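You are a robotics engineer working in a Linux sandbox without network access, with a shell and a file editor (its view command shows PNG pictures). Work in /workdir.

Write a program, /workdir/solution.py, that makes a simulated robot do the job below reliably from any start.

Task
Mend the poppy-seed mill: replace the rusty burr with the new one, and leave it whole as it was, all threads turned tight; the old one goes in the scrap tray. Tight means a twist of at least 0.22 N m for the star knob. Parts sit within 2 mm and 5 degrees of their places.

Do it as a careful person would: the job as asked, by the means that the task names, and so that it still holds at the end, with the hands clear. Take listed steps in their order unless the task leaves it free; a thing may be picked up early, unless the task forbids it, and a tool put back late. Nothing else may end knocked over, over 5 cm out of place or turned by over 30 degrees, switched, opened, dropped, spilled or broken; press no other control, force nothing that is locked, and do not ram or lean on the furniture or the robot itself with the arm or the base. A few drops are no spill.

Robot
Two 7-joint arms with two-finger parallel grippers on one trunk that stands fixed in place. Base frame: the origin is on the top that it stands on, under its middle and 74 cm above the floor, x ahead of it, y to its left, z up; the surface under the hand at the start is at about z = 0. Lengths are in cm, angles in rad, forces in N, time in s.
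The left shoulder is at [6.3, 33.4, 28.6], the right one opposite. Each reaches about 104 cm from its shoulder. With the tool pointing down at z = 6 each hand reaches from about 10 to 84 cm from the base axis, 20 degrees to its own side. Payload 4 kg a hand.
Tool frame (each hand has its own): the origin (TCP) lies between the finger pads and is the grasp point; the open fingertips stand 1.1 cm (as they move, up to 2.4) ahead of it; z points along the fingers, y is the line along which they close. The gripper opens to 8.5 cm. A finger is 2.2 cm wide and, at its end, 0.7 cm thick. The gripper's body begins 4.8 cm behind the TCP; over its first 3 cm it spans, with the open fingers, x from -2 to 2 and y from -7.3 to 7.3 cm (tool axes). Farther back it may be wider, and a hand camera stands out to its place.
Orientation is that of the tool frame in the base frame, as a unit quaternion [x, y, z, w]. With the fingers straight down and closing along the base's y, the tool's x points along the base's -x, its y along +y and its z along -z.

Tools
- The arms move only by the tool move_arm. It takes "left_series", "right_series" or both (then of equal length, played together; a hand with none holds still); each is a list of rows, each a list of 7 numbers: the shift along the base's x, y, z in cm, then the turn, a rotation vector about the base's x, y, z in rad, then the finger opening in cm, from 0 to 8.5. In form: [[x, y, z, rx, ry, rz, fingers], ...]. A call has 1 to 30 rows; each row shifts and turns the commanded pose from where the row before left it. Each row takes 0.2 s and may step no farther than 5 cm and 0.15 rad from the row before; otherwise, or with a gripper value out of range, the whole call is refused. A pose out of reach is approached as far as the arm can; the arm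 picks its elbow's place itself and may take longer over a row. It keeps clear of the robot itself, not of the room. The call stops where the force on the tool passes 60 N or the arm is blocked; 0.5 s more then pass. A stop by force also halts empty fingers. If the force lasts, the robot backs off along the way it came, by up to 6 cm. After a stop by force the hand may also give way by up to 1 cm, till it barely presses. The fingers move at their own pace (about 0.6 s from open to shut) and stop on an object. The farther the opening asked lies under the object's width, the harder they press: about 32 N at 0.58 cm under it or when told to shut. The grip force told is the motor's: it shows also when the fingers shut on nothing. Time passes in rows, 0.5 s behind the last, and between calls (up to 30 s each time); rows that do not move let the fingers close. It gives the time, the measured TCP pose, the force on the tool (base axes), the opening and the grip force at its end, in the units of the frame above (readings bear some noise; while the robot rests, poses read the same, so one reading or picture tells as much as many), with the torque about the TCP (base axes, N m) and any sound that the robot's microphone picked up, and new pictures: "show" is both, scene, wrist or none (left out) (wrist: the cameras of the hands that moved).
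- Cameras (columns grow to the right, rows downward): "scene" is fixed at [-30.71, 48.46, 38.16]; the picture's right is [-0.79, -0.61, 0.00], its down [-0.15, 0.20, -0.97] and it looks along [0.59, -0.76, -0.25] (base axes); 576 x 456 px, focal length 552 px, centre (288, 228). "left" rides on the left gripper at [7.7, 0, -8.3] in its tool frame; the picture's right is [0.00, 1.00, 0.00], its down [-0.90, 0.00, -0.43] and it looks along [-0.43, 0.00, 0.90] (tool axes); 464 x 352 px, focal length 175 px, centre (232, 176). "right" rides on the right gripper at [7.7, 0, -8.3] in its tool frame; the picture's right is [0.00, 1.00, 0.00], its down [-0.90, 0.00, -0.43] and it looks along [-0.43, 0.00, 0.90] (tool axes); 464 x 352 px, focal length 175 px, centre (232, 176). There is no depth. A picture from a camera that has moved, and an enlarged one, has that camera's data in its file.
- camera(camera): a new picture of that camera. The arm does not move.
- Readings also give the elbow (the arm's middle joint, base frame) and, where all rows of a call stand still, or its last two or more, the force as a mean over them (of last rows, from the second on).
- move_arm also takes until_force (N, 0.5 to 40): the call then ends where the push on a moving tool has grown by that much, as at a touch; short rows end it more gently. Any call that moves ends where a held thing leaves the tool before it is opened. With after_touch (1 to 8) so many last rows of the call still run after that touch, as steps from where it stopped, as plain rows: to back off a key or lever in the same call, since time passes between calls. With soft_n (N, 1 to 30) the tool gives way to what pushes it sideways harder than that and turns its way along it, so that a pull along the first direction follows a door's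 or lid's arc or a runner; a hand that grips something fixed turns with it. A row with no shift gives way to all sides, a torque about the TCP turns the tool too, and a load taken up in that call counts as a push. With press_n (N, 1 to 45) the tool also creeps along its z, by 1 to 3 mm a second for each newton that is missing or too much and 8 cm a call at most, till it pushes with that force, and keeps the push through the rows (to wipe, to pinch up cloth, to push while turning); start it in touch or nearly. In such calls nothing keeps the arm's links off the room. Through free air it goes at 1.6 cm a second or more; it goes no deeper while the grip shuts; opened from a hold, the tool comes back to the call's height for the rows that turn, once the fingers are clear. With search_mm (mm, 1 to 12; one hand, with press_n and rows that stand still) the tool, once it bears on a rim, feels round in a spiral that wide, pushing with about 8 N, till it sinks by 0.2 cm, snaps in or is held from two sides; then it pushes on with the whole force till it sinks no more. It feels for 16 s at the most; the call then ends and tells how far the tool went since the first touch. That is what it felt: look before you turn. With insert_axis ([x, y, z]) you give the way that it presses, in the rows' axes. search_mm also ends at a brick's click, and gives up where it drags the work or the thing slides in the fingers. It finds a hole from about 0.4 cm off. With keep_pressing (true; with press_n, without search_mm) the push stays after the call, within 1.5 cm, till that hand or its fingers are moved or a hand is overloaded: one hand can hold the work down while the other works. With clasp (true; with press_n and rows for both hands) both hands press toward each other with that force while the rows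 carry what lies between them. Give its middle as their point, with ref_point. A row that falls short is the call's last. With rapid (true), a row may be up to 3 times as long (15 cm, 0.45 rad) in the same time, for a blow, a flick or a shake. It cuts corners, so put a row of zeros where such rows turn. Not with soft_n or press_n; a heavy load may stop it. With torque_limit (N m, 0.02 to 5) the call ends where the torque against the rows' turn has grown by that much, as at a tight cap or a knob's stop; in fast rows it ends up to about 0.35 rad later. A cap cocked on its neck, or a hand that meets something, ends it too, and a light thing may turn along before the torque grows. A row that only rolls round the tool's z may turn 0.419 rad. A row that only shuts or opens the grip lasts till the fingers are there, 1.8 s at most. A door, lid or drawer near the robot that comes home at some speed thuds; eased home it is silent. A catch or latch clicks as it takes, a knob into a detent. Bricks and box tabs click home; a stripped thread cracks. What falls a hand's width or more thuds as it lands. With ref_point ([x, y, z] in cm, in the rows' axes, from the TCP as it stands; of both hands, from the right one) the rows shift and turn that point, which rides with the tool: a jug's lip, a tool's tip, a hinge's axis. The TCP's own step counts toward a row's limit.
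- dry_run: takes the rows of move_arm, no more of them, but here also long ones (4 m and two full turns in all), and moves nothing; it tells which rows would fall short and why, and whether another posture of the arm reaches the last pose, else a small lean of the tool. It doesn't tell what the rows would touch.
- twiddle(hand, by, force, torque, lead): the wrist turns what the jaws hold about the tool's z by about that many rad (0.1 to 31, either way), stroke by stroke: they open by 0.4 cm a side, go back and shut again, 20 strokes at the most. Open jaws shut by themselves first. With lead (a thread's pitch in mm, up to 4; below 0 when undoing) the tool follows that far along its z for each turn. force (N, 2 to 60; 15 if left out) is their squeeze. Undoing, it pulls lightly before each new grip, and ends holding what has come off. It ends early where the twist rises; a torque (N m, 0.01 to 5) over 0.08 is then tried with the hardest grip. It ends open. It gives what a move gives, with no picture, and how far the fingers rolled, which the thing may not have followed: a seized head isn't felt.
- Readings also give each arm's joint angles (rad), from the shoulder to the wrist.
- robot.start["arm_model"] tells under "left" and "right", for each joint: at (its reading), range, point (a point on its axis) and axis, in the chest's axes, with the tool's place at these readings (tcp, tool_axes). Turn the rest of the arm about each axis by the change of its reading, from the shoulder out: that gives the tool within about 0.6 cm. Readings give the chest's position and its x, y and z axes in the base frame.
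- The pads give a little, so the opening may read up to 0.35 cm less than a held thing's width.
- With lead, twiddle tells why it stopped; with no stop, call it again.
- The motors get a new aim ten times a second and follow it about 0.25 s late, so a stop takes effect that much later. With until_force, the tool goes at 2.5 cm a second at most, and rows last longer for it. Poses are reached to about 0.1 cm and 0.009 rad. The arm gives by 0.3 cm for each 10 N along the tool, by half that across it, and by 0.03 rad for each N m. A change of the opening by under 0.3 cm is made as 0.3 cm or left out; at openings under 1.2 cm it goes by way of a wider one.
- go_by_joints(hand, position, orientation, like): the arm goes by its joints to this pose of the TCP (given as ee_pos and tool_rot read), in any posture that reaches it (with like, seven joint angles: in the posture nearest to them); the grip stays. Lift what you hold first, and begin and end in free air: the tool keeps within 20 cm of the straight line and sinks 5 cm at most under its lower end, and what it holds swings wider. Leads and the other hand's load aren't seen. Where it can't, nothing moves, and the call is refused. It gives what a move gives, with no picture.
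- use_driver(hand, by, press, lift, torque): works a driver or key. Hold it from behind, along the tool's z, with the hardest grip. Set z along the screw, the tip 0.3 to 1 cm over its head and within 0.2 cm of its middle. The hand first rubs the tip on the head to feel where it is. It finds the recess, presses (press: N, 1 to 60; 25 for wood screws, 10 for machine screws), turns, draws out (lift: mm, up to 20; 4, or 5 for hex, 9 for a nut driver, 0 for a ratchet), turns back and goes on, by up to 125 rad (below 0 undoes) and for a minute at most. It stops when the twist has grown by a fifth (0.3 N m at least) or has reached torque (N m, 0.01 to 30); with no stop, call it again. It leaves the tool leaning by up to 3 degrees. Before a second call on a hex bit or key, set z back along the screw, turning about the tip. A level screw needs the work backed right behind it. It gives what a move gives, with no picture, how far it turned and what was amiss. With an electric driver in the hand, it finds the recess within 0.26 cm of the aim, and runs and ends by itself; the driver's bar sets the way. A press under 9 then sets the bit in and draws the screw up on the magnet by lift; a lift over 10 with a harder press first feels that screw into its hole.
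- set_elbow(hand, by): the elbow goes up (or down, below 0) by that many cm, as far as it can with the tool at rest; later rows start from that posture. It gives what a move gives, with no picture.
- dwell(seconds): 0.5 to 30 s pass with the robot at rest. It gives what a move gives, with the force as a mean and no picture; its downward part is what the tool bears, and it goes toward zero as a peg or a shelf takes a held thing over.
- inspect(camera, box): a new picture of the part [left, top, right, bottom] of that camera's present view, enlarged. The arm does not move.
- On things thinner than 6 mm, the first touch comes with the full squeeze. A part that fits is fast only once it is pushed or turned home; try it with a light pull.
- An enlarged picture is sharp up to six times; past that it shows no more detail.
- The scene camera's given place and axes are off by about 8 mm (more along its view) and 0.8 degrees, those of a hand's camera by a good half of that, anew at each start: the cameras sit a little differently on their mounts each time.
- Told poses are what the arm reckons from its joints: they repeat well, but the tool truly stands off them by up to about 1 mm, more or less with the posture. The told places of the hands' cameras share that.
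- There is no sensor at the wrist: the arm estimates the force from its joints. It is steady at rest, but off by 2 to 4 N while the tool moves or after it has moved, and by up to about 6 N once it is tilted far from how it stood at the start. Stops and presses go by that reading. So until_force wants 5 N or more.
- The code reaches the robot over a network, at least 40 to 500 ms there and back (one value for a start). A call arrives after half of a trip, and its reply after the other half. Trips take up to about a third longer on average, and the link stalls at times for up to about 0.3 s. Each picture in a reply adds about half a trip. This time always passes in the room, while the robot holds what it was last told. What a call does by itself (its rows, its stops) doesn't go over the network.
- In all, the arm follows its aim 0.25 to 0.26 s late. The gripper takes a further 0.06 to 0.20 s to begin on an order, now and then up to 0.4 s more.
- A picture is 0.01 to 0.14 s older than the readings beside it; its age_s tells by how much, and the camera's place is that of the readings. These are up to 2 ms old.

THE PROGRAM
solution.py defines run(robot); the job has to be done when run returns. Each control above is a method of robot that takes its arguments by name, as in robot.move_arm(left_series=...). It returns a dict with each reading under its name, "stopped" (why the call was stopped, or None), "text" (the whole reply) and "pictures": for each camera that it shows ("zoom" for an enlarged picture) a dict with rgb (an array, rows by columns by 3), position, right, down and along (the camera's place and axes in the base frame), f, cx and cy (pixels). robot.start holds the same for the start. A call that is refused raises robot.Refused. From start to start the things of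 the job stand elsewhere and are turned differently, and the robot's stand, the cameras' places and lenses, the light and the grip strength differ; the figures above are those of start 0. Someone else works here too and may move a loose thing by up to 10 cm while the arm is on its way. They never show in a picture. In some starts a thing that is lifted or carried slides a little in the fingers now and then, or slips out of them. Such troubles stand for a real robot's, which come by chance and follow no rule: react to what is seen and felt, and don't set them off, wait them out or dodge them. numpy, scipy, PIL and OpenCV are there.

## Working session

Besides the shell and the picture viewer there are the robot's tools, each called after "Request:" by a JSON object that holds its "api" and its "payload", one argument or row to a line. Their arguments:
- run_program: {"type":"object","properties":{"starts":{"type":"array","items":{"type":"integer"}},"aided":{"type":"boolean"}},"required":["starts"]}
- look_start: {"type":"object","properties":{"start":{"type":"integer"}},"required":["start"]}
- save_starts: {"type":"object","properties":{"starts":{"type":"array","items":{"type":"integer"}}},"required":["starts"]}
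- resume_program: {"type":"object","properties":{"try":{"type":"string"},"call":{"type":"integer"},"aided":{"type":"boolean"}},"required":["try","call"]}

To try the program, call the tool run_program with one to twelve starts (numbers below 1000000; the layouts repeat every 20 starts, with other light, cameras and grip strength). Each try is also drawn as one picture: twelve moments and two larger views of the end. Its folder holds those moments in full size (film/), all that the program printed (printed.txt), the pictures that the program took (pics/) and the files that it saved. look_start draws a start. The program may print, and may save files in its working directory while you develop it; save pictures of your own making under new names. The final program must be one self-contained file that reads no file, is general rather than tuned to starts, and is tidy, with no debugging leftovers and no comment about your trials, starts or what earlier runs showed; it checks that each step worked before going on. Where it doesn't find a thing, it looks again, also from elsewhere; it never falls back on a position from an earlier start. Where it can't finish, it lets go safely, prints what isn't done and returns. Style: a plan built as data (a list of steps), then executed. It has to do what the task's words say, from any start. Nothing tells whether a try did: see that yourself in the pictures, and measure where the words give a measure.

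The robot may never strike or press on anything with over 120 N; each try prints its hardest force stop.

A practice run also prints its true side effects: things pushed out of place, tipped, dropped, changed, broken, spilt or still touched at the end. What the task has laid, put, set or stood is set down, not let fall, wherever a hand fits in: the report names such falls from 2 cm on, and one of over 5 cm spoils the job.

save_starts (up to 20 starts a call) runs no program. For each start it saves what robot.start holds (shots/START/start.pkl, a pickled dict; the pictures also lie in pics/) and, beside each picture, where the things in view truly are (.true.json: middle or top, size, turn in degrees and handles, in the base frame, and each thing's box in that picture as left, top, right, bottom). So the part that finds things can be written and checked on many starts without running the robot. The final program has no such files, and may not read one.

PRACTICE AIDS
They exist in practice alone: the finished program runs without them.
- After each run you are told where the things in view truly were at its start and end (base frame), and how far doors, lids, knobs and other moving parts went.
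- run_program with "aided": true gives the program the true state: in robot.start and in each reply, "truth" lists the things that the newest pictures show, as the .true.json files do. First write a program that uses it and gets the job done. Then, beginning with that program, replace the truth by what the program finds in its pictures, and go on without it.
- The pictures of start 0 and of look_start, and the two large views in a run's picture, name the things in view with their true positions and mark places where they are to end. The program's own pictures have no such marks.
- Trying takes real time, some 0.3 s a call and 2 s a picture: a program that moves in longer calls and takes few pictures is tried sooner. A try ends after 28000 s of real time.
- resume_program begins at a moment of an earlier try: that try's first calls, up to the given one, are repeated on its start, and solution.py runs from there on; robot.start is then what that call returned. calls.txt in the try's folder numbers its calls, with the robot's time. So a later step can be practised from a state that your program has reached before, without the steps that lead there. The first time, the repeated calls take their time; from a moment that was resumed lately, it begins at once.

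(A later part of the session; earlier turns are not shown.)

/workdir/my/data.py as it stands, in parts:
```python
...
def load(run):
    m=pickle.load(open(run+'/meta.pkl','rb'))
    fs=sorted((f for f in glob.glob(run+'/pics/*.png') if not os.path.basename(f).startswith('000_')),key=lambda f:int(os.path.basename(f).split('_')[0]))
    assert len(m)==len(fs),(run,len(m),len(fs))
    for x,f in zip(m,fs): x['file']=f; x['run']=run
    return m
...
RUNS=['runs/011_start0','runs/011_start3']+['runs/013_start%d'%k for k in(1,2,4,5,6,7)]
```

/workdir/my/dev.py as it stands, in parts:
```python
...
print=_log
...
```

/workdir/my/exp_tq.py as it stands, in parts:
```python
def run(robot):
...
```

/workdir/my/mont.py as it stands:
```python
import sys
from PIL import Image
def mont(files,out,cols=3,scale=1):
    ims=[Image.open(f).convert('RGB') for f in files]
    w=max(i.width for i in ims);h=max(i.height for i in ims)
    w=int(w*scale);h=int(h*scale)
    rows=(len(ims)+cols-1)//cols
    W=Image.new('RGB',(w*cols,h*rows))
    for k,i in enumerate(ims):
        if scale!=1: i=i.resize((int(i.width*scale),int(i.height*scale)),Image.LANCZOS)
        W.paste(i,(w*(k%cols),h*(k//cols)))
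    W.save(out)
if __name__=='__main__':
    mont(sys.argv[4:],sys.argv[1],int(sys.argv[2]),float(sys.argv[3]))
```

```bash
cd /workdir; cat my/aided_job.py my/dev.py my/data.py my/vt.py my/t_prop.py
```

```text
HEADINGS = np.radians(np.arange(0, 360, 15))
TIP = 17.8
@dataclass(frozen=True)
class Part:
    name: str; seat: float; height: float; radius: float; width: float; point: tuple; lean: float = 0.0; bore_at: float = 0.0
KNOB = Part("star knob", 17.0, 2.5, 1.7, 3.4, (0, 0, 2.9))
COLLAR = Part("brass collar", 15.8, 1.2, 1.3, 2.6, (0, 0, 2.5))
HOPPER = Part("hopper with crank", 8.2, 9.6, 4.2, 1.9, (0, 0, 7.4), bore_at=1.8)
OLD = Part("rusty burr", 7.2, 2.8, 2.8, 5.6, (-1.0, 0, 1.8), np.radians(41))
NEW = Part("new burr", 7.2, 2.8, 2.8, 5.6, (-1.24, 0, 2.07), np.radians(41))
class Lost(Trouble): pass
class Job:
    def __init__(s, robot):
        s.r=robot; s.arms={h:Arm(robot,h) for h in('left','right')}; s.heights=np.full(ROOM_SHAPE[:2],27.); s.parked={}; s.active=None; s.cal=set(); s.events=[]
    def other(s,arm): return s.arms['left' if arm.name=='right' else 'right']
    def room(s,arm,with_other=True):
        b=[rod_balls(a,e,r,int(np.linalg.norm(np.subtract(a,e))/1.5)+2) for a,e,r in MAST_RODS]
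        for a in s.arms.values(): b.append(rod_balls([*a.chain.points[0,:2],0],[*a.chain.points[0,:2],29],5.5,15))
        o=s.other(arm)
        if with_other: b.append(o.chain.balls(o.joints[None],FINGER_BALLS)[0])
        return Room(s.heights,np.concatenate(b))
    def go(s,arm,stops,pace=3.0):
        r=Planner(arm.chain,s.room(arm)).best(arm.joints,arm.pose,stops)
        if r is None: raise Trouble('no route')
        print('route',arm.name,round(r.cost,2),np.round(np.degrees(r.way[-1,3])))
        if not arm.follow(r.way,pace=pace): raise Trouble('stopped '+arm.stopped)
        return r
    def T(s,name): return s.r.truth[name]
    def foot(s,part):
        t=s.T(part.name); c=np.array(t['centre'])-[0,0,part.height/2]
        if part is HOPPER: c=c-2.62*flat(np.radians(t['yaw']))
        return c
    def mill(s): return np.array(s.T('poppy-seed mill base')['centre'])*[1,1,0]
    def shot(s,arm,tag,place=None,radius=None):
        s.r.tag=tag
        if place is None: return s.r.camera(camera=arm.name)
        cam=arm.place+arm.axes@[7.7,0,-8.3]; A=arm.axes@np.array([[0,1,0],[-.9026,0,-.4305],[-.4305,0,.9026]]).T
        d=(place-cam)@A; u,v=232+174.9*d[0]/d[2],176+174.9*d[1]/d[2]
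        k=np.clip(176/(174.9*radius/d[2]*np.linalg.norm(d)/d[2]),1.05,6); w,h=232/k,176/k
        u=np.clip(u,w,464-w); v=np.clip(v,h,352-h)
        return s.r.inspect(camera=arm.name,box=[int(u-w),int(v-h),int(u+w),int(v+h)])
    def posts(s,skip=()):
        M=s.mill(); p=[]
        if 'mill' not in skip:
            p+=[(*M[:2],10,2),(*M[:2],6,6.5),(*M[:2],0.5,18)]
            if np.linalg.norm(s.foot(HOPPER)[:2]-M[:2])<2 and s.foot(HOPPER)[2]<9 and HOPPER not in skip:
                p+=[(*M[:2],4.3,13.5),(*M[:2],1.7,19.5),(*(M+8.5*flat(np.radians(s.T(HOPPER.name)['yaw'])))[:2],1.5,18)]
        for q in(KNOB,COLLAR,HOPPER,OLD,NEW):
            f=s.foot(q)
            if q not in skip and f[2]<2:
                p.append((*f[:2],q.radius,q.height))
                if q is HOPPER: p.append((*(f+8.5*flat(np.radians(s.T(q.name)['yaw'])))[:2],2,9.6))
        if 'tray' not in skip: p.append((*s.T('scrap')['top'][:2],7,2.2))
        return p
    def free_stop(s,poses,skip=(),load=()): return Stop(np.array(poses)[:,None],s.posts(skip),[],load)
    def rest(s,arm):
        side=1 if arm.name=='left' else -1
        s.go(arm,[s.free_stop(pose_at([32,side*45,40],HEADINGS[[0,2,22]]))])
    def survey(s):
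        for arm in sorted(s.arms.values(),key=lambda a:abs(a.place[1])):
            side=1 if arm.name=='left' else -1
            s.go(arm,[s.free_stop([np.array([24,side*21,38,-side*np.pi/2,np.radians(15)])])])
        for arm in s.arms.values():
            s.shot(arm,'survey')
            for b in([40,20,272,196],[192,20,424,196],[116,110,348,286]): s.r.inspect(camera=arm.name,box=b)
        s.heights=np.zeros(ROOM_SHAPE[:2])
        if 'leaflet' in s.r.truth:
            L=s.T('leaflet'); d=floor_cells()-L['centre'][:2]; a=np.radians(L['yaw'])
            s.heights[(abs(d@[np.cos(a),np.sin(a)])<21.5)&(abs(d@[-np.sin(a),np.cos(a)])<10)]=27
        for n,t in s.r.truth.items():
            if 'cap' in n or 'bung' in n: s.heights[np.linalg.norm(floor_cells()-t['centre'][:2],axis=-1)<2.5]=3
    def use(s,stops,prefer=None):
        best=None
        for arm in s.arms.values():
            r=Planner(arm.chain,s.room(arm,False)).best(arm.joints,arm.pose,stops)
            if r is not None:
                c=r.cost+(0 if arm is s.active else 0.8)
                if best is None or c<best[0]: best=(c,arm)
        if best is None: raise Trouble('no hand')
        arm=best[1]
        if arm is not s.active: s.rest(s.other(arm)); s.active=arm
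        return arm
    def calibrate(s,arm):
        if arm.name in s.cal: return
        s.cal.add(arm.name); M=s.mill(); out=np.arctan2(*(M-arm.chain.points[0])[1::-1])
        for turn,lean,z in((-2.0,0,27),(0,0,25),(2.0,0,27),(0.7,0.72,25)):
            s.go(arm,[s.free_stop(pose_at(M+[0,0,z],out+turn+np.array([0,-.3,.3,-.6,.6]),lean,(0 if lean==0 else 1,0,0)))])
            s.shot(arm,'cal',M+[0,0,7],11)
            if turn==0: s.shot(arm,'calwide')
    def grip_stop(s,part,foot,headings=None,load=False):
        on=foot[2]>5
        if headings is None: headings=HEADINGS
        g=pose_at(foot,headings,part.lean,part.point)
        lift=max(TIP+1.5-foot[2],6 if part is KNOB else 0,24-g[0,2]) if on else (6 if part is not HOPPER else 7)
        skip=(part,) if load else ()
        ld=((part.point[0],0,part.point[2]-1.5,1.0),) if load else ()
        return Stop(np.stack([raised(g,lift),g],1),s.posts(skip),s.posts((part,'mill') if on else (part,)),ld)
    def heads(s,part,yaw): return yaw+np.array([0,np.pi]) if part is HOPPER else None
    def spot(s,part,arm):
        cells=floor_cells().astype(float); M=s.mill()
        d=s.room(arm).distance[:,:,0].astype(float)
        for x,y,r,t in s.posts((part,)): d=np.minimum(d,np.linalg.norm(cells-(x,y),axis=-1)-r)
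        d=np.minimum(d,np.linalg.norm(cells-s.foot(NEW)[:2],axis=-1)-7)
        need=11 if part is HOPPER else 6
        sh=np.linalg.norm(cells-arm.chain.points[0,:2],axis=-1)
        c=np.linalg.norm(cells-M[:2],axis=-1)+5*np.maximum(need-d,0)+1e3*((sh<30)|(sh>62)|(cells[...,0]>48)|(cells[...,0]<8))
        return np.r_[cells.reshape(-1,2)[c.argmin()],0]
    def pick(s,part,then):
        f=s.foot(part); yaw=np.radians(s.T(part.name)['yaw'])
        st=s.grip_stop(part,f,s.heads(part,yaw))
        arm=s.use([st,*then]); s.calibrate(arm); arm.opening=min(8.5,part.width+2.1)
        r=s.go(arm,[st,*then]); hover=arm.pose
        s.shot(arm,'hover wide '+part.name); s.shot(arm,'hover '+part.name,f+[0,0,min(part.height/2,2)],max(part.radius+2,9 if f[2]>5 or part is HOPPER else 0))
        f2=s.foot(part)
        if np.linalg.norm(f2-f)>0.3: print('MOVED',part.name,f,f2); s.events.append(('MOVED',part.name)); return s.pick(part,then)
        g=pose_at(f2,hover[3],part.lean,part.point)
        arm.move_to(raised(g,1.0),pace=1.5); arm.settle_at(raised(g,0.0))
        s.shot(arm,'open '+part.name,f+[0,0,part.height/2],part.radius+(1.5 if part is not HOPPER else 6))
        if np.linalg.norm(s.foot(part)-f2)>0.3:
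            print('MOVED late',part.name,f2,s.foot(part)); s.events.append(('MOVED late',part.name)); arm.move_to(hover); return s.pick(part,then)
        if part is KNOB and f[2]>5:
            for _ in range(6):
                arm.twiddle(by=-31,lead=-1.25,force=20)
                if arm.stopped: break
            arm.rise(0.5,pace=0.3)
        else: arm.set_fingers(0)
        s.hand(arm,part,'gripped')
        if not arm.rise(hover[2]-arm.pose[2],pace=0.6): s.lost(arm,part)
        s.hand(arm,part,'lifted')
        return arm
    def lost(s,arm,part):
        s.r.dwell(seconds=2); arm.set_fingers(8.5); arm.rise(max(0,26-arm.pose[2])); s.shot(arm,'lost'); s.r.camera(camera='scene'); t=s.T(part.name); print('LOST',part.name,t); s.events.append(('LOST',part.name,t['centre'],t['tilt'])); raise Lost('lost')
    def hand(s,arm,part,tag):
        s.shot(arm,tag+' '+part.name,arm.place+arm.axes@part.point+[0,0,part.height/2],part.radius+(1.2 if part is not HOPPER else 6))
        p=(s.foot(part)-arm.place)@arm.axes
        print('INHAND',tag,part.name,np.round(p-part.point,2),'tilt',s.T(part.name)['tilt'],'w',arm.width)
        if np.linalg.norm(p-part.point)>0.25: s.events.append((tag,part.name[:6],np.round(p-part.point,1).tolist()))
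        if np.linalg.norm(p-part.point)>2: s.lost(arm,part)
        return p*[1,0,1]
    def carry(s,arm,part,stops):
        try: s.go(arm,stops)
        except Trouble as e:
            print(e)
            if 'route' in str(e): raise
            s.lost(arm,part)
    def put(s,arm,part,spot,headings=None):
        s.carry(arm,part,[s.grip_stop(part,spot,headings,True)])
        p=s.hand(arm,part,'over table'); s.shot(arm,'spot wide '+part.name)
        g=pose_at(spot,arm.pose[3],part.lean,p)
        if not arm.move_to(raised(g,0.8),pace=1.0): s.lost(arm,part)
        arm.rise(-1.6,pace=0.15,until_force=6); print('put at',round(arm.place[2]-g[2],2))
        arm.set_fingers(part.width+(1.2 if part.lean else 2)); arm.rise(7,pace=1.5); s.shot(arm,'put '+part.name,spot+[0,0,1],9)
    def take_off(s,part):
        arm=s.pick(part,[]); s.put(arm,part,s.spot(part,arm))
    def scrap(s):
        S=np.array(s.T('scrap')['top'])
        arm=s.pick(OLD,[s.grip_stop(OLD,S,None,True)]); s.put(arm,OLD,np.array(s.T('scrap')['top']))
    def fit(s,part):
        M=s.mill(); heads=s.heads(part,s.crank)
        def stop():
            st=s.grip_stop(part,s.mill()+[0,0,part.seat],heads,True)
            if part is NEW:
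                g=pose_at(s.mill()+[0,0,part.seat],HEADINGS[:,None]+np.radians([[-35,35,0]]),part.lean,part.point)
                st.poses=np.concatenate([st.poses,g],1)
            return st
        arm=s.pick(part,[stop()])
        if part is HOPPER: heads=np.array([s.crank+wrap(arm.pose[3]-np.radians(s.T(part.name)['yaw']))])
        s.carry(arm,part,[stop()])
        h=arm.pose[3]
        if part is NEW:
            arm.move_to(arm.pose+[*(-5*flat(h)),0,0]); s.shot(arm,'mill aside '+part.name,M+[0,0,6],9); arm.move_to(arm.pose+[*(5*flat(h)),0,0])
        s.shot(arm,'mill '+part.name,M+[0,0,10],10)
        p=s.hand(arm,part,'over mill'); M=s.mill()
        at=lambda z,hh=h: pose_at(M+[0,0,z],hh,part.lean,p)
        arm.settle_at(at(TIP+0.4-part.bore_at))
        s.hand(arm,part,'at tip')
        bottom=lambda: (arm.place+arm.axes@p)[2]
        if part is KNOB:
            arm.move_to(at(TIP-0.6),pace=0.1,until_force=5); print('knob at',bottom())
            for k in range(3):
                arm.follow([arm.pose-[0,0,0.02,1.0,0]],press_n=6); s.hand(arm,part,'screw'); print('knob at',bottom(),s.T(part.name)['centre'])
            arm.rise(0.3,pace=0.1); s.hand(arm,part,'pulled'); arm.rise(-0.3,pace=0.1)
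            for _ in range(6):
                rep=arm.twiddle(by=31,lead=1.25,force=20,torque=0.3); print(rep['text'][-200:]); s.shot(arm,'tight',M+[0,0,18],5); print(s.T(part.name),s.T('poppy-seed mill base')['yaw'],s.T(HOPPER.name)['yaw'])
                if arm.stopped: break
            s.events.append(('TIGHT',arm.stopped)); arm.set_fingers(5.5); arm.rise(6); s.shot(arm,'done',M+[0,0,10],10); return
        if not arm.move_to(at(TIP-1.5-part.bore_at),pace=0.15,until_force=6):
            print('RIM at',bottom())
            arm.play(np.array([arm.pose]*3),press_n=8,search_mm=3,insert_axis=[0,0,-1]); print('after search',bottom())
        if bottom()>part.seat+1.5: arm.rise(part.seat+1.2-bottom(),pace=0.4,until_force=10)
        arm.rise(part.seat-0.4-bottom(),pace=0.1,until_force=6); print('DOWN at',bottom()); s.hand(arm,part,'down')
        if part is NEW and bottom()>part.seat+0.2:
            for a in list(range(-35,36,5)):
                here=arm.place+arm.axes@p
                if a==-35: 
                    arm.rise(0.3,pace=0.2); arm.follow([pose_at(here+[0,0,0.3],arm.pose[3]+np.radians(-35*t),part.lean,p) for t in np.linspace(0,1,8)[1:]])
                    arm.rise(-0.7,pace=0.1,until_force=5)
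                else: arm.follow([pose_at([*M[:2],here[2]],arm.pose[3]+np.radians(5),part.lean,p)],turn_pace=0.03,press_n=6,insert_axis=[0,0,-1])
                s.shot(arm,'hex',M+[0,0,8],5); print('HEX',a,round(bottom(),2),s.T(part.name)['centre'],s.T(part.name)['yaw']-s.T('poppy-seed mill base')['yaw'],s.T(part.name)['tilt'])
                if bottom()<part.seat+0.2: break
        arm.set_fingers(part.width+2); arm.rise(max(24-arm.pose[2],5),pace=1.5); s.shot(arm,'fitted '+part.name,M+[0,0,10],9)
        print('FITTED',s.T(part.name),s.T('poppy-seed mill base'))
def run(robot):
    j=Job(robot); j.survey(); j.crank=np.radians(j.T(HOPPER.name)['yaw'])
    try:
        for f,p in [(j.take_off,p) for p in(KNOB,COLLAR,HOPPER)]+[(lambda p:j.scrap(),OLD)]+[(j.fit,p) for p in(NEW,HOPPER,COLLAR,KNOB)]:
            for k in range(4):
                try: f(p); break
                except Lost:
                    if j.T(p.name)['tilt']>10 or k==3: raise
        j.rest(j.active)
    except Trouble as e: j.events.append(('TROUBLE',p.name,str(e)))
    print('\n'*60); print(j.events)

# ================= dev wrapper
import pickle as _pk, builtins as _bi
_LOG=open('log.txt','w') if __name__!='solution_check' else None
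def _log(*a): _bi.print(*a,file=_LOG,flush=True)
print=_log
class Logged:
    def __init__(s,r):
        s._r=r; s.start=r.start; s.Refused=r.Refused; s.truth={}; s.meta=[]; s.tag=''; s.n=0; s._t(r.start); s.last=r.start
    def _t(s,rep):
        for t in rep.get('truth',[]) or []: s.truth[t['name']]=t
    def __getattr__(s,k):
        f=getattr(s._r,k)
        def g(**kw):
            rep=f(**kw); s._t(rep); s.n+=1
            if 'left_ee_pos' in rep: s.last=rep
            for name,p in rep.get('pictures',{}).items():
                s.meta.append(dict(tag=s.tag,n=s.n,cam=kw.get('camera'),truth={t['name']:t for t in rep.get('truth',[]) or []},known=dict(s.truth),c={a:b for a,b in p.items() if a!='rgb'},read={a:b for a,b in s.last.items() if a.startswith(('left','right'))}))
            if k not in('camera','inspect','dry_run'):
                h=kw.get('hand') or ('left' if 'left_series' in kw else 'right')
                o={a:(np.round(b,2).tolist() if a!='hand' and not isinstance(b,str) else b) for a,b in kw.items() if 'series' not in a and a!='hand'}
                ex={a:b for a,b in rep.items() if not(a.startswith(('left','right','chest','stopped')) or a in('clock','text','truth','pictures'))}
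                _log(f"  #{s.n} {rep['clock']} {k[:4]} {h[0]} {o or ''} -> {rep[h+'_ee_pos']} F{rep[h+'_ft_force']} Tz{rep[h+'_ft_torque'][2]} w{rep[h+'_gripper_width']}/{rep[h+'_finger_force']:.0f} q{np.round(rep[h+'_joint angles'],1).tolist()} {(rep['stopped'] or '')[:110]} {ex or ''}")
            return rep
        return g
_run=run
def run(robot):
    r=Logged(robot)
    try: _run(r)
    finally: _pk.dump(r.meta,open('meta.pkl','wb'))
import pickle,glob,os,numpy as np
from PIL import Image
def load(run):
    m=pickle.load(open(run+'/meta.pkl','rb'))
    fs=sorted((f for f in glob.glob(run+'/pics/*.png') if not os.path.basename(f).startswith('000_')),key=lambda f:int(os.path.basename(f).split('_')[0]))
    assert len(m)==len(fs),(run,len(m),len(fs))
    for x,f in zip(m,fs): x['file']=f; x['run']=run
    return m
def rgb(x): return np.array(Image.open(x['file']).convert('RGB'))
def pic(x): return dict(x['c'],rgb=rgb(x))
RUNS=['runs/011_start0','runs/011_start3']+['runs/013_start%d'%k for k in(1,2,4,5,6,7)]
import sys,glob; sys.path.insert(0,'/workdir/my')
from data import *
_src=''.join(open(f).read() for f in sorted(glob.glob('/workdir/my/src/[0-5]*.py')))
open('/tmp/lib_now.py','w').write(_src); sys.path.insert(0,'/tmp')
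from lib_now import *
SH={'poppy-seed mill base':MILL_SHAPE,'new burr':NEW_SHAPE,'rusty burr':OLD_SHAPE,'hopper with crank':HOPPER_SHAPE,'brass collar':COLLAR_SHAPE,'star knob':KNOB_SHAPE,'scrap tray':TRAY_SHAPE}
HT={'poppy-seed mill base':17.8,'new burr':2.8,'rusty burr':2.8,'hopper with crank':9.6,'brass collar':1.2,'star knob':2.5,'scrap tray':2.2}
def tframe(t):
    n=t['name']; c=np.array(t['centre'],float)-[0,0,HT[n]/2]; y=np.radians(t['yaw'])
    if n.startswith('hopper'): c=c-2.62*flat(y)
    if n.startswith('star'): c[2]-=0.0
    return Frame.at(c,y)
def tsolids(x): return {n:(SH[n],tframe(t)) for n,t in x['truth'].items() if n in SH}
def draw(view,solids,k=2,col=(0,255,0),img=None):
    if img is None: img=cv2.resize(np.clip(view.smooth,0,255).astype(np.uint8),None,fx=k,fy=k,interpolation=cv2.INTER_CUBIC)
    p,n=view.contour(solids)
    for u in (view.pixels(p)+0.5)*k-0.5: cv2.circle(img,tuple(np.round(u*16).astype(int).tolist()),16,col,-1,cv2.LINE_AA,4)
    return img
def grid(imgs,out,cols=4,scale=1):
    h=max(i.shape[0] for i in imgs); w=max(i.shape[1] for i in imgs); rows=(len(imgs)+cols-1)//cols
    W=np.zeros((rows*h,cols*w,3),np.uint8)
    for k,i in enumerate(imgs): W[k//cols*h:k//cols*h+i.shape[0],k%cols*w:k%cols*w+i.shape[1]]=i
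    if scale!=1: W=cv2.resize(W,None,fx=scale,fy=scale,interpolation=cv2.INTER_AREA)
    Image.fromarray(W).save(out)
ID=Frame.at((0,0,0))
CAM=Frame(np.array([7.7,0,-8.3]),np.array([[0,1,0],[-.9026,0,-.4305],[-.4305,0,.9026]]).T)
def toolframe(x):
    c=x['c']; cam=Frame(np.array(c['position']),np.array([c['right'],c['down'],c['along']]).T)
    return cam.times(CAM.inverse())
def millbody(x,T=None):
    T=T or x['truth']; so={n:(SH[n],tframe(t)) for n,t in T.items() if n in SH}
    if 'poppy-seed mill base' not in so: return None,None
    M=so['poppy-seed mill base'][1]; body=[(MILL_SHAPE,ID)]
    SEAT={'star knob':17,'brass collar':15.8,'hopper with crank':8.2,'rusty burr':7.2,'new burr':7.2}
    for n,z in SEAT.items():
        if n in so and np.linalg.norm(so[n][1].place-M.place-[0,0,z])<0.25: body.append((SH[n],Frame.at((0,0,z),so[n][1].heading-M.heading)))
    return body,M

TH={'poppy-seed mill base':MILL,'new burr':NEW_BURR,'rusty burr':OLD_BURR,'hopper with crank':HOPPER,'brass collar':COLLAR,'star knob':KNOB,'scrap tray':TRAY}
def tablecol(x):
    v=View(pic(x),np.zeros(6),1,[]); c=level_shifts(18,1)+(26,0,0); u=v.pixels(c); return np.median(v.sample(v.smooth,u[v.covers(u)][None])[0],0)
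def width_of(x):
    if 'read' in x: return x['read'][x['cam']+'_gripper_width']
    t=x['tag']; tag=t.split(' ')[0]; w=5.6 if 'burr' in t or tag=='hex' else 3.4 if 'knob' in t else 2.6 if 'collar' in t else 1.9 if 'hopper' in t else 8.5
    return min(8.5,w+(2.1 if tag in('hover','open') else (1.2 if w==5.6 else 2) if tag=='put' else 2 if tag=='fitted' else 0))
def mkview(x,col,mount=None): return View(pic(x),np.zeros(6) if mount is None else mount,col,[(hand_shape(width_of(x)),toolframe(x))])
from vt import *
import collections,time
res=collections.defaultdict(list); t0=time.time()
for r in RUNS+['runs/012_start20','runs/012_start21','runs/012_start22']:
    m=load(r); col={}
    for x in m:
        if x['cam']=='scene': continue
        if x['cam'] not in col: col[x['cam']]=tablecol(x)
        if 'zoom' in x['file']: continue
        v=mkview(x,col[x['cam']]); so=tsolids(x)
        for n,(sh,f) in so.items():
            if f.place[2]>1: continue
            if v.shows(f.outer(sh.skin[::20]),[s for k,s in so.items() if k!=n and not(sh is MILL_SHAPE)]).mean()<0.8: continue
            P=likely_places(v,TH[n],8); d=[np.linalg.norm(p[:2]-f.place[:2]) for p in P]; k=int(np.argmin(d)) if d else -1
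            res[n].append((k if d and d[k]<3.5 else -1,round(d[k],1) if d else 99,x['file'][5:]))
for n,a in res.items():
    print(n,collections.Counter(k for k,_,_ in a),'dist',np.percentile([d for k,d,_ in a if k>=0],[50,90,100]).round(1),[f for k,_,f in a if k<0 or k>2][:6])
print(time.time()-t0)
```

View /workdir/start0/pics/000_scene.png

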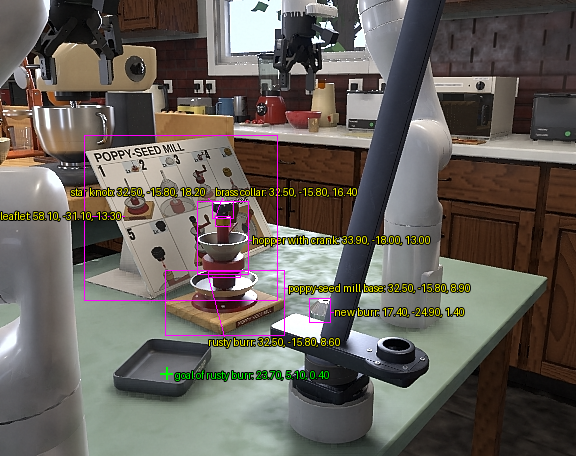

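```bash
cd /workdir; python3 - <<'E'
import sys; sys.path.insert(0,'my')
from data import *
fs=[]
for r in RUNS:
    m=load(r)
    fs+=[x['file'] for x in m if x['tag']=='survey' and 'zoom' not in x['file']]
print(fs)
import subprocess
subprocess.run(['python3','my/mont.py','my/a.png','4','1']+fs)
E
cat my/summ.py; cat my/mk.sh
```

```text
['runs/011_start0/pics/005_left.png', 'runs/011_start0/pics/009_right.png', 'runs/011_start3/pics/004_left.png', 'runs/011_start3/pics/008_right.png', 'runs/013_start1/pics/004_left.png', 'runs/013_start1/pics/008_right.png', 'runs/013_start2/pics/004_left.png', 'runs/013_start2/pics/008_right.png', 'runs/013_start4/pics/004_left.png', 'runs/013_start4/pics/008_right.png', 'runs/013_start5/pics/004_left.png', 'runs/013_start5/pics/008_right.png', 'runs/013_start6/pics/004_left.png', 'runs/013_start6/pics/008_right.png', 'runs/013_start7/pics/004_left.png', 'runs/013_start7/pics/008_right.png']
import json,pickle,numpy as np
from PIL import Image
for s in range(20):
    d=pickle.load(open(f'shots/{s}/start.pkl','rb'))
    t=json.load(open(f'shots/{s}/pics/000_scene.true.json'))['things']
    print(s,d['left_ee_pos'],d['right_ee_pos'],d['chest position'],d['pictures']['scene']['position'],d['pictures']['scene']['f'],d['pictures']['left']['f'],d['pictures']['right']['f'])
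    for x in t: print('    ',x['name'],x.get('centre',x.get('top')),x['size'],x['yaw'],x.get('foot_top_z'), 'box' in x)
for k in range(2):
    W=Image.new('RGB',(576*4,456*3))
    for i in range(10):
        W.paste(Image.open(f'shots/{k*10+i}/pics/000_scene.png'),(576*(i%4),456*(i//4)))
    W.save(f'my/scenes{k}.png')
#!/bin/bash
cat /workdir/my/xlib.py - > /workdir/solution.py
```

View /workdir/my/a.png

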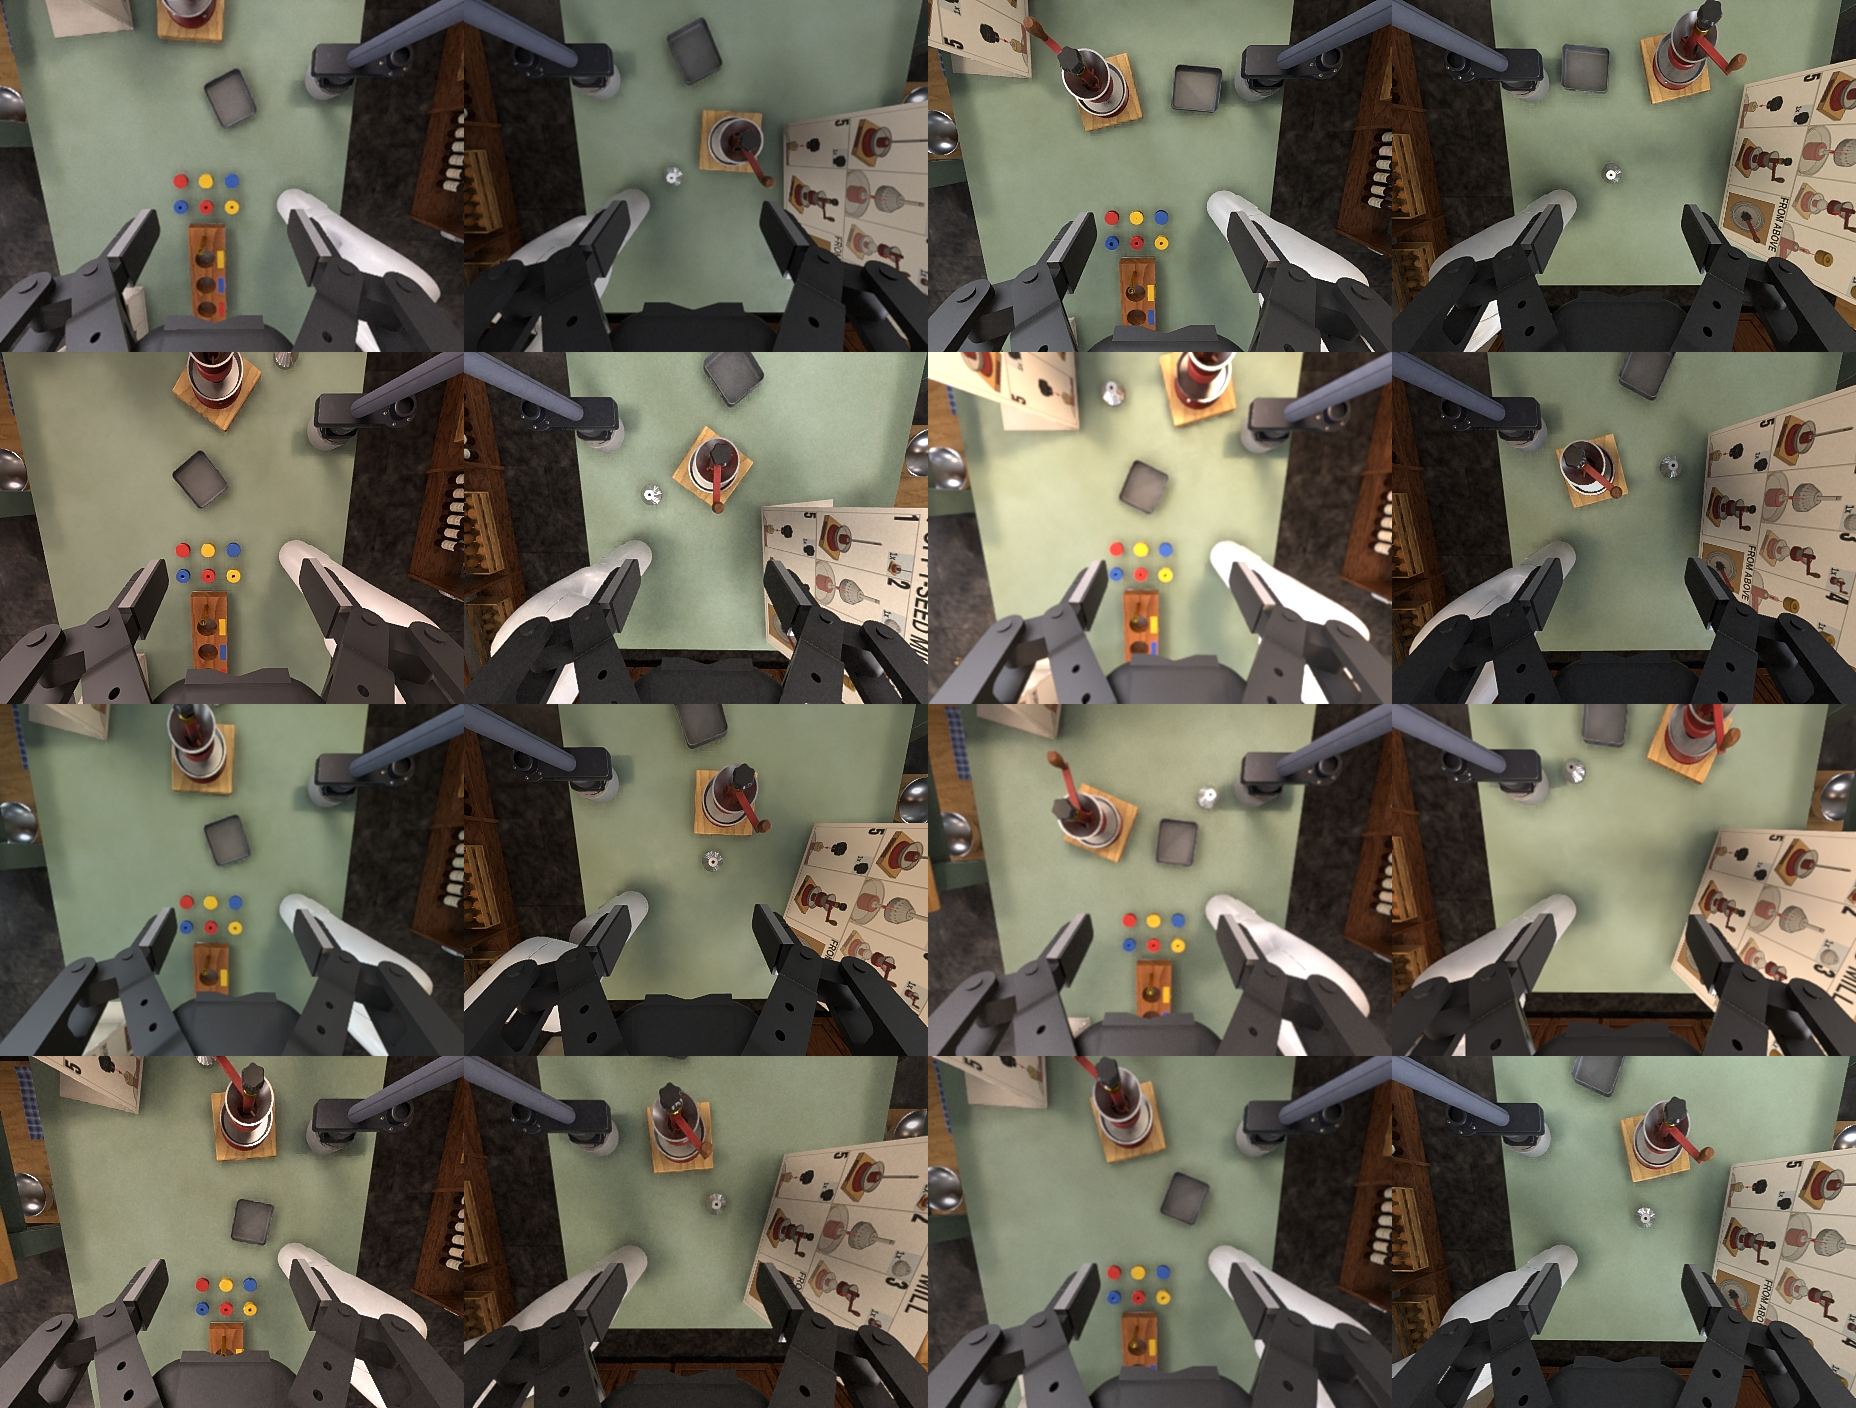

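```bash
cd /workdir; ls runs; tail -n 42 runs/013_start6/printed.txt | cut -c1-260 | grep -v '^$' | tail -40; grep -v '^$' runs/013_start6/printed.txt | grep -n -A14 'knob at' | cut -c1-250 | head -50
```

```text
002_start0
003_start0
004_start0
005_start0
006_start0
007_start0
008_start0
009_start0
010_start0
011_start0
011_start3
012_start0
012_start20
012_start21
012_start22
013_start1
013_start2
013_start4
013_start5
013_start6
013_start7
014_start0
015_start0
015_start6
[('over table', 'hopper', [-0.0, 0.0, 0.3]), ('TIGHT', 'the twist at the wrist rose to the torque asked for')]
180:knob at 17.80004201352122
181-  #200 527.9 move l {'press_n': 6} -> [20.67, -1.22, 20.71] F[-0.2, 0.9, 7.1] Tz0.11 w3.41/36 q[0.6, 0.3, -0.7, 1.9, 0.3, 1.0, -1.0]  
182-INHAND screw star knob [ 0.02 -0.04  0.06] tilt 0 w 3.41
183:knob at 17.78007537173376 [20.7, -1.2, 19.0]
184-  #202 530.7 move l {'press_n': 6} -> [20.68, -1.21, 20.69] F[1.9, -0.1, 4.6] Tz0.11 w3.41/36 q[0.5, 0.4, -0.9, 1.9, 0.4, 1.0, -0.1]  
185-INHAND screw star knob [-0.02 -0.03  0.04] tilt 0 w 3.41
186:knob at 17.760223776371642 [20.7, -1.2, 19.0]
187-  #204 533.5 move l {'press_n': 6} -> [20.69, -1.21, 20.68] F[-1.6, -0.3, 5.5] Tz0.07 w3.41/37 q[0.3, 0.5, -1.2, 1.9, 0.6, 1.1, 0.7]  
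188-INHAND screw star knob [-0.03  0.    0.13] tilt 0 w 3.41
189:knob at 17.75023273206876 [20.7, -1.2, 18.9]
190-  #206 535.3 move l  -> [20.69, -1.21, 20.68] F[-1.4, -2.1, -2.7] Tz0.07 w3.41/36 q[0.3, 0.5, -1.2, 1.9, 0.6, 1.1, 0.7]  
191-INHAND pulled star knob [-0.03  0.    0.13] tilt 0 w 3.41
192-  #208 537.1 move l  -> [20.69, -1.21, 20.68] F[-1.5, 0.0, 4.9] Tz0.06 w3.41/37 q[0.3, 0.5, -1.2, 1.9, 0.6, 1.1, 0.7]  
193-  #209 600.5 twid l {'by': 31, 'lead': 1.25, 'force': 20, 'torque': 0.3} -> [20.69, -1.22, 20.54] F[0.5, -0.1, 0.1] Tz0.04 w4.99/0 q[0.3, 0.8, -1.6, 1.9, 0.8, 1.4, 3.0]  {'fingers rolled': 15.184, 'strokes': 6}
194-81, 1.602, -0.047, 1.587, 1.044]
195-right_elbow: [4.5, -29.91, 70.51]
196-chest position: [0.0, -0.01, 28.59]
197-chest axes: [[1.0, 0.0, 0.0], [0.0, 1.0, 0.0], [0.0, 0.0, 1.0]]
198-fingers rolled: 15.184
199-strokes: 6
200-{'name': 'star knob', 'centre': [20.7, -1.2, 18.6], 'size': [3.4, 3.4, 2.5], 'yaw': 48.0, 'tilt': 0, 'foot_top_z': [17.4, 19.9]} -86.0 -51.0
201-  #211 660.8 twid l {'by': 31, 'lead': 1.25, 'force': 20, 'torque': 0.3} -> [20.65, -1.27, 20.29] F[2.2, -1.3, -1.7] Tz0.0 w4.99/0 q[0.3, 0.8, -1.5, 1.9, 0.8, 1.3, 3.1]  {'fingers rolled': 12.566, 'strokes': 5}
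202-08, 1.602, -0.047, 1.585, 1.044]
203-right_elbow: [4.5, -29.91, 70.51]
```

```bash
cd /workdir; grep -h -B3 -A3 'left the tool' runs/01[1-4]*/printed.txt | cut -c1-240 | head -40; grep -h INHAND runs/013*/printed.txt | awk '{print}' | grep -v '\[ *-\?0\.0[0-9]* ' | head -0; for r in runs/013_start*; do echo $r; grep -v '^$' $r/printed.txt | tail -1 | cut -c1-700; done; cat my/plan_test.py | head -40
```

```text
  #93 351.8 move l  -> [32.69, -15.42, 23.91] F[-1.7, 1.2, -7.0] Tz0.32 w5.6/32 q[0.3, 0.5, -0.6, 1.8, -0.5, 0.6, 1.4]  
INHAND lifted rusty burr [-0.42 -0.02  0.42] tilt 1 w 5.6
route left 0.54 -135.0
  #95 355.1 move l  -> [24.01, 5.35, 21.6] F[0.6, 0.6, -2.7] Tz0.05 w0.0/25 q[-0.2, 0.5, -0.8, 2.0, -0.5, 1.0, 2.1] stopped in row 11 (left hand): the held thing left the tool; the commanded pose is now the measured one {'heard': 'thud'}
stopped stopped in row 11 (left hand): the held thing left the tool; the commanded pose is now the measured one
  #96 357.7 dwel r {'seconds': 2} -> [31.86, -44.88, 40.01] F[-2.5, 1.8, -0.1] Tz-0.03 w8.51/0 q[0.7, -0.2, 0.9, 1.7, 0.1, 1.6, 0.2]  
LOST rusty burr {'name': 'rusty burr', 'centre': [24.1, 4.3, 1.8], 'size': [5.6, 5.5, 2.8], 'yaw': -135.0, 'tilt': 0, 'foot_top_z': [0.4, 3.2]}
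TROUBLE lost
--
IH (0, 0, 2)  [ 0.03 -0.04  0.01] 0 5.56 8.4
  #21 32.9 move l  -> [17.5, -24.42, 12.41] F[0.8, 0.1, -5.8] Tz0.04 w5.56/32 q[1.0, 0.6, -0.4, 2.0, -0.1, -0.2, 0.5]  
IH (0, 0, 4)  [ 0.   -0.06 -0.03] 0 5.56 12.4
  #22 34.2 move l  -> [17.46, -24.52, 16.48] F[1.3, 1.6, -2.6] Tz-0.01 w0.0/25 q[1.0, 0.6, -0.4, 2.0, -0.1, -0.1, 0.4] stopped in row 2 (left hand): the held thing left the tool; the commanded pose is now the measured one {'heard': 'thud'}
IH (0, 0, 4)  [  1.75  -1.06 -14.1 ] 0 0.0 16.5
  #23 36.8 dwel r {'seconds': 2} -> [31.87, -44.93, 40.01] F[-0.8, 1.8, -0.5] Tz0.05 w8.51/0 q[0.7, -0.2, 0.9, 1.7, 0.1, 1.6, 0.2]  
{'name': 'new burr', 'centre': [19.2, -26.0, 1.4], 'size': [5.6, 5.5, 2.8], 'yaw': -127.0, 'tilt': 0, 'foot_top_z': [0.0, 2.8]}
--
IH (0, 0, -5.4)  [-0.07  0.01  0.04] 0 5.59 18.9
  #54 70.7 move l  -> [11.33, -15.28, 13.63] F[1.7, 0.2, -3.1] Tz-0.15 w5.59/45 q[0.4, 0.9, -1.3, 2.3, -1.1, -0.5, 1.8]  
IH (0, 0, -5.4)  [-0.02 -0.01 -0.05] 0 5.59 13.6
  #55 72.4 move l  -> [11.36, -15.2, 8.18] F[1.1, 0.5, -1.2] Tz-0.13 w0.0/35 q[0.4, 1.1, -1.2, 2.3, -0.8, -0.7, 1.7] stopped in row 3 (left hand): the held thing left the tool; the commanded pose is now the measured one 
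IH (0, 0, -5.4)  [-0.24  0.01 -5.81] 0 0.0 8.2
  #56 75.2 dwel r {'seconds': 2} -> [31.89, -45.07, 39.98] F[-0.3, -0.3, -1.4] Tz0.18 w8.51/0 q[0.7, -0.2, 0.9, 1.6, 0.1, 1.6, 0.8]  
{'name': 'new burr', 'centre': [11.0, -15.6, 1.4], 'size': [5.6, 5.5, 2.8], 'yaw': 101.0, 'tilt': 0, 'foot_top_z': [0.0, 2.8]}
--
IH (0, 0, 4)  [ 0.11 -0.02  0.05] 0 5.61 20.4
  #49 57.4 move l  -> [36.21, -8.1, 24.37] F[1.0, -0.4, -4.6] Tz0.2 w5.61/43 q[0.8, 0.3, -0.5, 2.1, 1.2, 0.6, -1.7]  
IH (0, 0, 4)  [0.13 0.01 0.01] 0 5.61 24.4
  #50 58.9 move l  -> [40.26, -8.1, 24.35] F[2.4, 1.8, -0.4] Tz0.1 w1.95/3 q[0.7, 0.3, -0.4, 2.0, 1.3, 0.5, -1.6] stopped in row 2 (left hand): the held thing left the tool; the commanded pose is now the measured one {'heard': 'thud'}
IH (4, 0, 0)  [-2.000e-02  1.110e+00 -2.197e+01] 0 1.95 24.4
  #51 61.5 dwel r {'seconds': 2} -> [32.07, -45.16, 40.03] F[0.4, 0.6, -1.1] Tz0.05 w8.53/0 q[0.6, -0.2, 0.9, 1.6, 0.1, 1.6, 0.3]  
{'name': 'new burr', 'centre': [40.6, -7.2, 1.4], 'size': [5.6, 5.5, 2.8], 'yaw': 98.0, 'tilt': 0, 'foot_top_z': [0.0, 2.8]}
--
  #53 279.4 move l  -> [16.41, -10.0, 24.01] F[-1.2, 0.4, -1.9] Tz0.14 w2.56/40 q[1.2, 0.4, -0.2, 1.6, 0.1, 1.2, 0.7]  
INHAND lifted brass collar [ 0.09 -0.04  0.01] tilt 0 w 2.56
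route left 1.83 -15.0
  #55 281.7 move l  -> [16.35, -12.37, 35.99] F[0.1, 0.0, -1.6] Tz0.13 w0.0/30 q[1.3, 0.4, -0.1, 1.2, 0.0, 1.5, 0.5] stopped in row 7 (left hand): the held thing left the tool; the commanded pose is now the measured one {'heard': 'thud, thu
stopped stopped in row 7 (left hand): the held thing left the tool; the commanded pose is now the measured one
  #56 284.2 dwel r {'seconds': 2} -> [31.91, -45.09, 40.02] F[0.7, 0.9, -0.7] Tz-0.04 w8.53/0 q[0.6, -0.2, 0.9, 1.6, 0.1, 1.6, 0.8]  
  #57 285.6 move l  -> [16.35, -12.38, 35.98] F[0.2, 0.5, -1.5] Tz0.16 w8.48/0 q[1.3, 0.4, -0.1, 1.2, 0.0, 1.5, 0.5]  
runs/013_start1
[('over table', 'rusty ', [-0.2, -0.0, 0.3]), ('TROUBLE', 'new burr', 'no hand')]
runs/013_start2
[('gripped', 'star k', [0.0, 0.0, 0.3]), ('lifted', 'star k', [0.1, 0.1, 0.3]), ('over table', 'star k', [0.1, -0.1, 0.4]), ('LOST', 'brass collar', [12.1, -29.2, 1.2], 90), ('TROUBLE', 'brass collar', 'lost')]
runs/013_start4
[('TROUBLE', 'new burr', 'no route')]
runs/013_start5
[('TROUBLE', 'new burr', 'no route')]
runs/013_start6
[('over table', 'hopper', [-0.0, 0.0, 0.3]), ('TIGHT', 'the twist at the wrist rose to the torque asked for')]
runs/013_start7
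[('TROUBLE', 'hopper with crank', 'no route')]
import pickle,sys,json,time
for f in ('00_head','10_kin','20_room'): exec(open(f'my/src/{f}.py').read())
H=np.radians(np.arange(0,360,15)); LEAN=np.radians(41); B=(-1.16,0,1.98)
def fixed_balls(chains):
    b=[rod_balls(a,e,r,int(np.linalg.norm(np.subtract(a,e))/1.5)+2) for a,e,r in MAST_RODS]
    for c in chains: b.append(rod_balls([*c.points[0,:2],0],[*c.points[0,:2],29],5.5,15))
    return np.concatenate(b)
for s in range(20):
    st=pickle.load(open(f'shots/{s}/start.pkl','rb'))
    T={}
    for c in('scene','left','right'):
        T.update({t['name']:t for t in json.load(open(f'shots/{s}/pics/000_{c}.true.json'))['things']})
    ch={h:Chain(st['arm_model'][h],np.array(st['chest position'])) for h in('left','right')}
    hm=np.zeros(ROOM_SHAPE[:2])
    if 'leaflet' in T:
        L=T['leaflet']; d=floor_cells()-L['centre'][:2]; a=np.radians(L['yaw'])
        hm[(abs(d@[np.cos(a),np.sin(a)])<21.5)&(abs(d@[-np.sin(a),np.cos(a)])<10)]=27
    room=Room(hm,fixed_balls(ch.values()))
    M=np.array(T['poppy-seed mill base']['centre'])*[1,1,0]; N=np.array(T['new burr']['centre'])*[1,1,0]; S=np.array(T['scrap']['top'])
    mill=[(*M[:2],10,2),(*M[:2],6,6),(*M[:2],0.5,18)]
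    out=f'{s:2d} M{M[:2]} N{N[:2]}'
    t=time.time()
    for h in('left','right'):
        P=Planner(ch[h],room); q=np.array([st[h+'_joint angles']]); p0=np.r_[st[h+'_ee_pos'],np.pi,0]
        p1=np.array([32,20,36,np.radians(330),0]) if h=='left' else np.array([32,-20,36,np.radians(30),0])
        q,_=P.rehearse(q,p0[None],p1[None],[],())
        def stop(pl,lift,wp):
            g=pose_at(pl,H,LEAN,B); return Stop(np.stack([raised(g,lift),g,raised(g,lift)],1),mill,wp)
        r1=P.best(q[0],p1,[stop(M+[0,0,7.2],14,[]),stop(S,8,mill)])
        r2=P.best(q[0],p1,[stop(N,8,mill),stop(M+[0,0,7.2],14,[])])
        g=pose_at(M+[0,0,15.6],np.radians(T['hopper with crank']['yaw'])+np.array([0,np.pi]))
        r3=P.best(q[0],p1,[Stop(np.stack([raised(g,12),g,raised(g,12)],1),mill,[])])
        out+=' | '+h[0]+' '+' '.join('  ---    ' if r is None else f'{r.cost:.2f}@{np.degrees(wrap(r.way[-1,3])):4.0f}' for r in(r1,r2,r3))
    print(out,round(time.time()-t,1))
```

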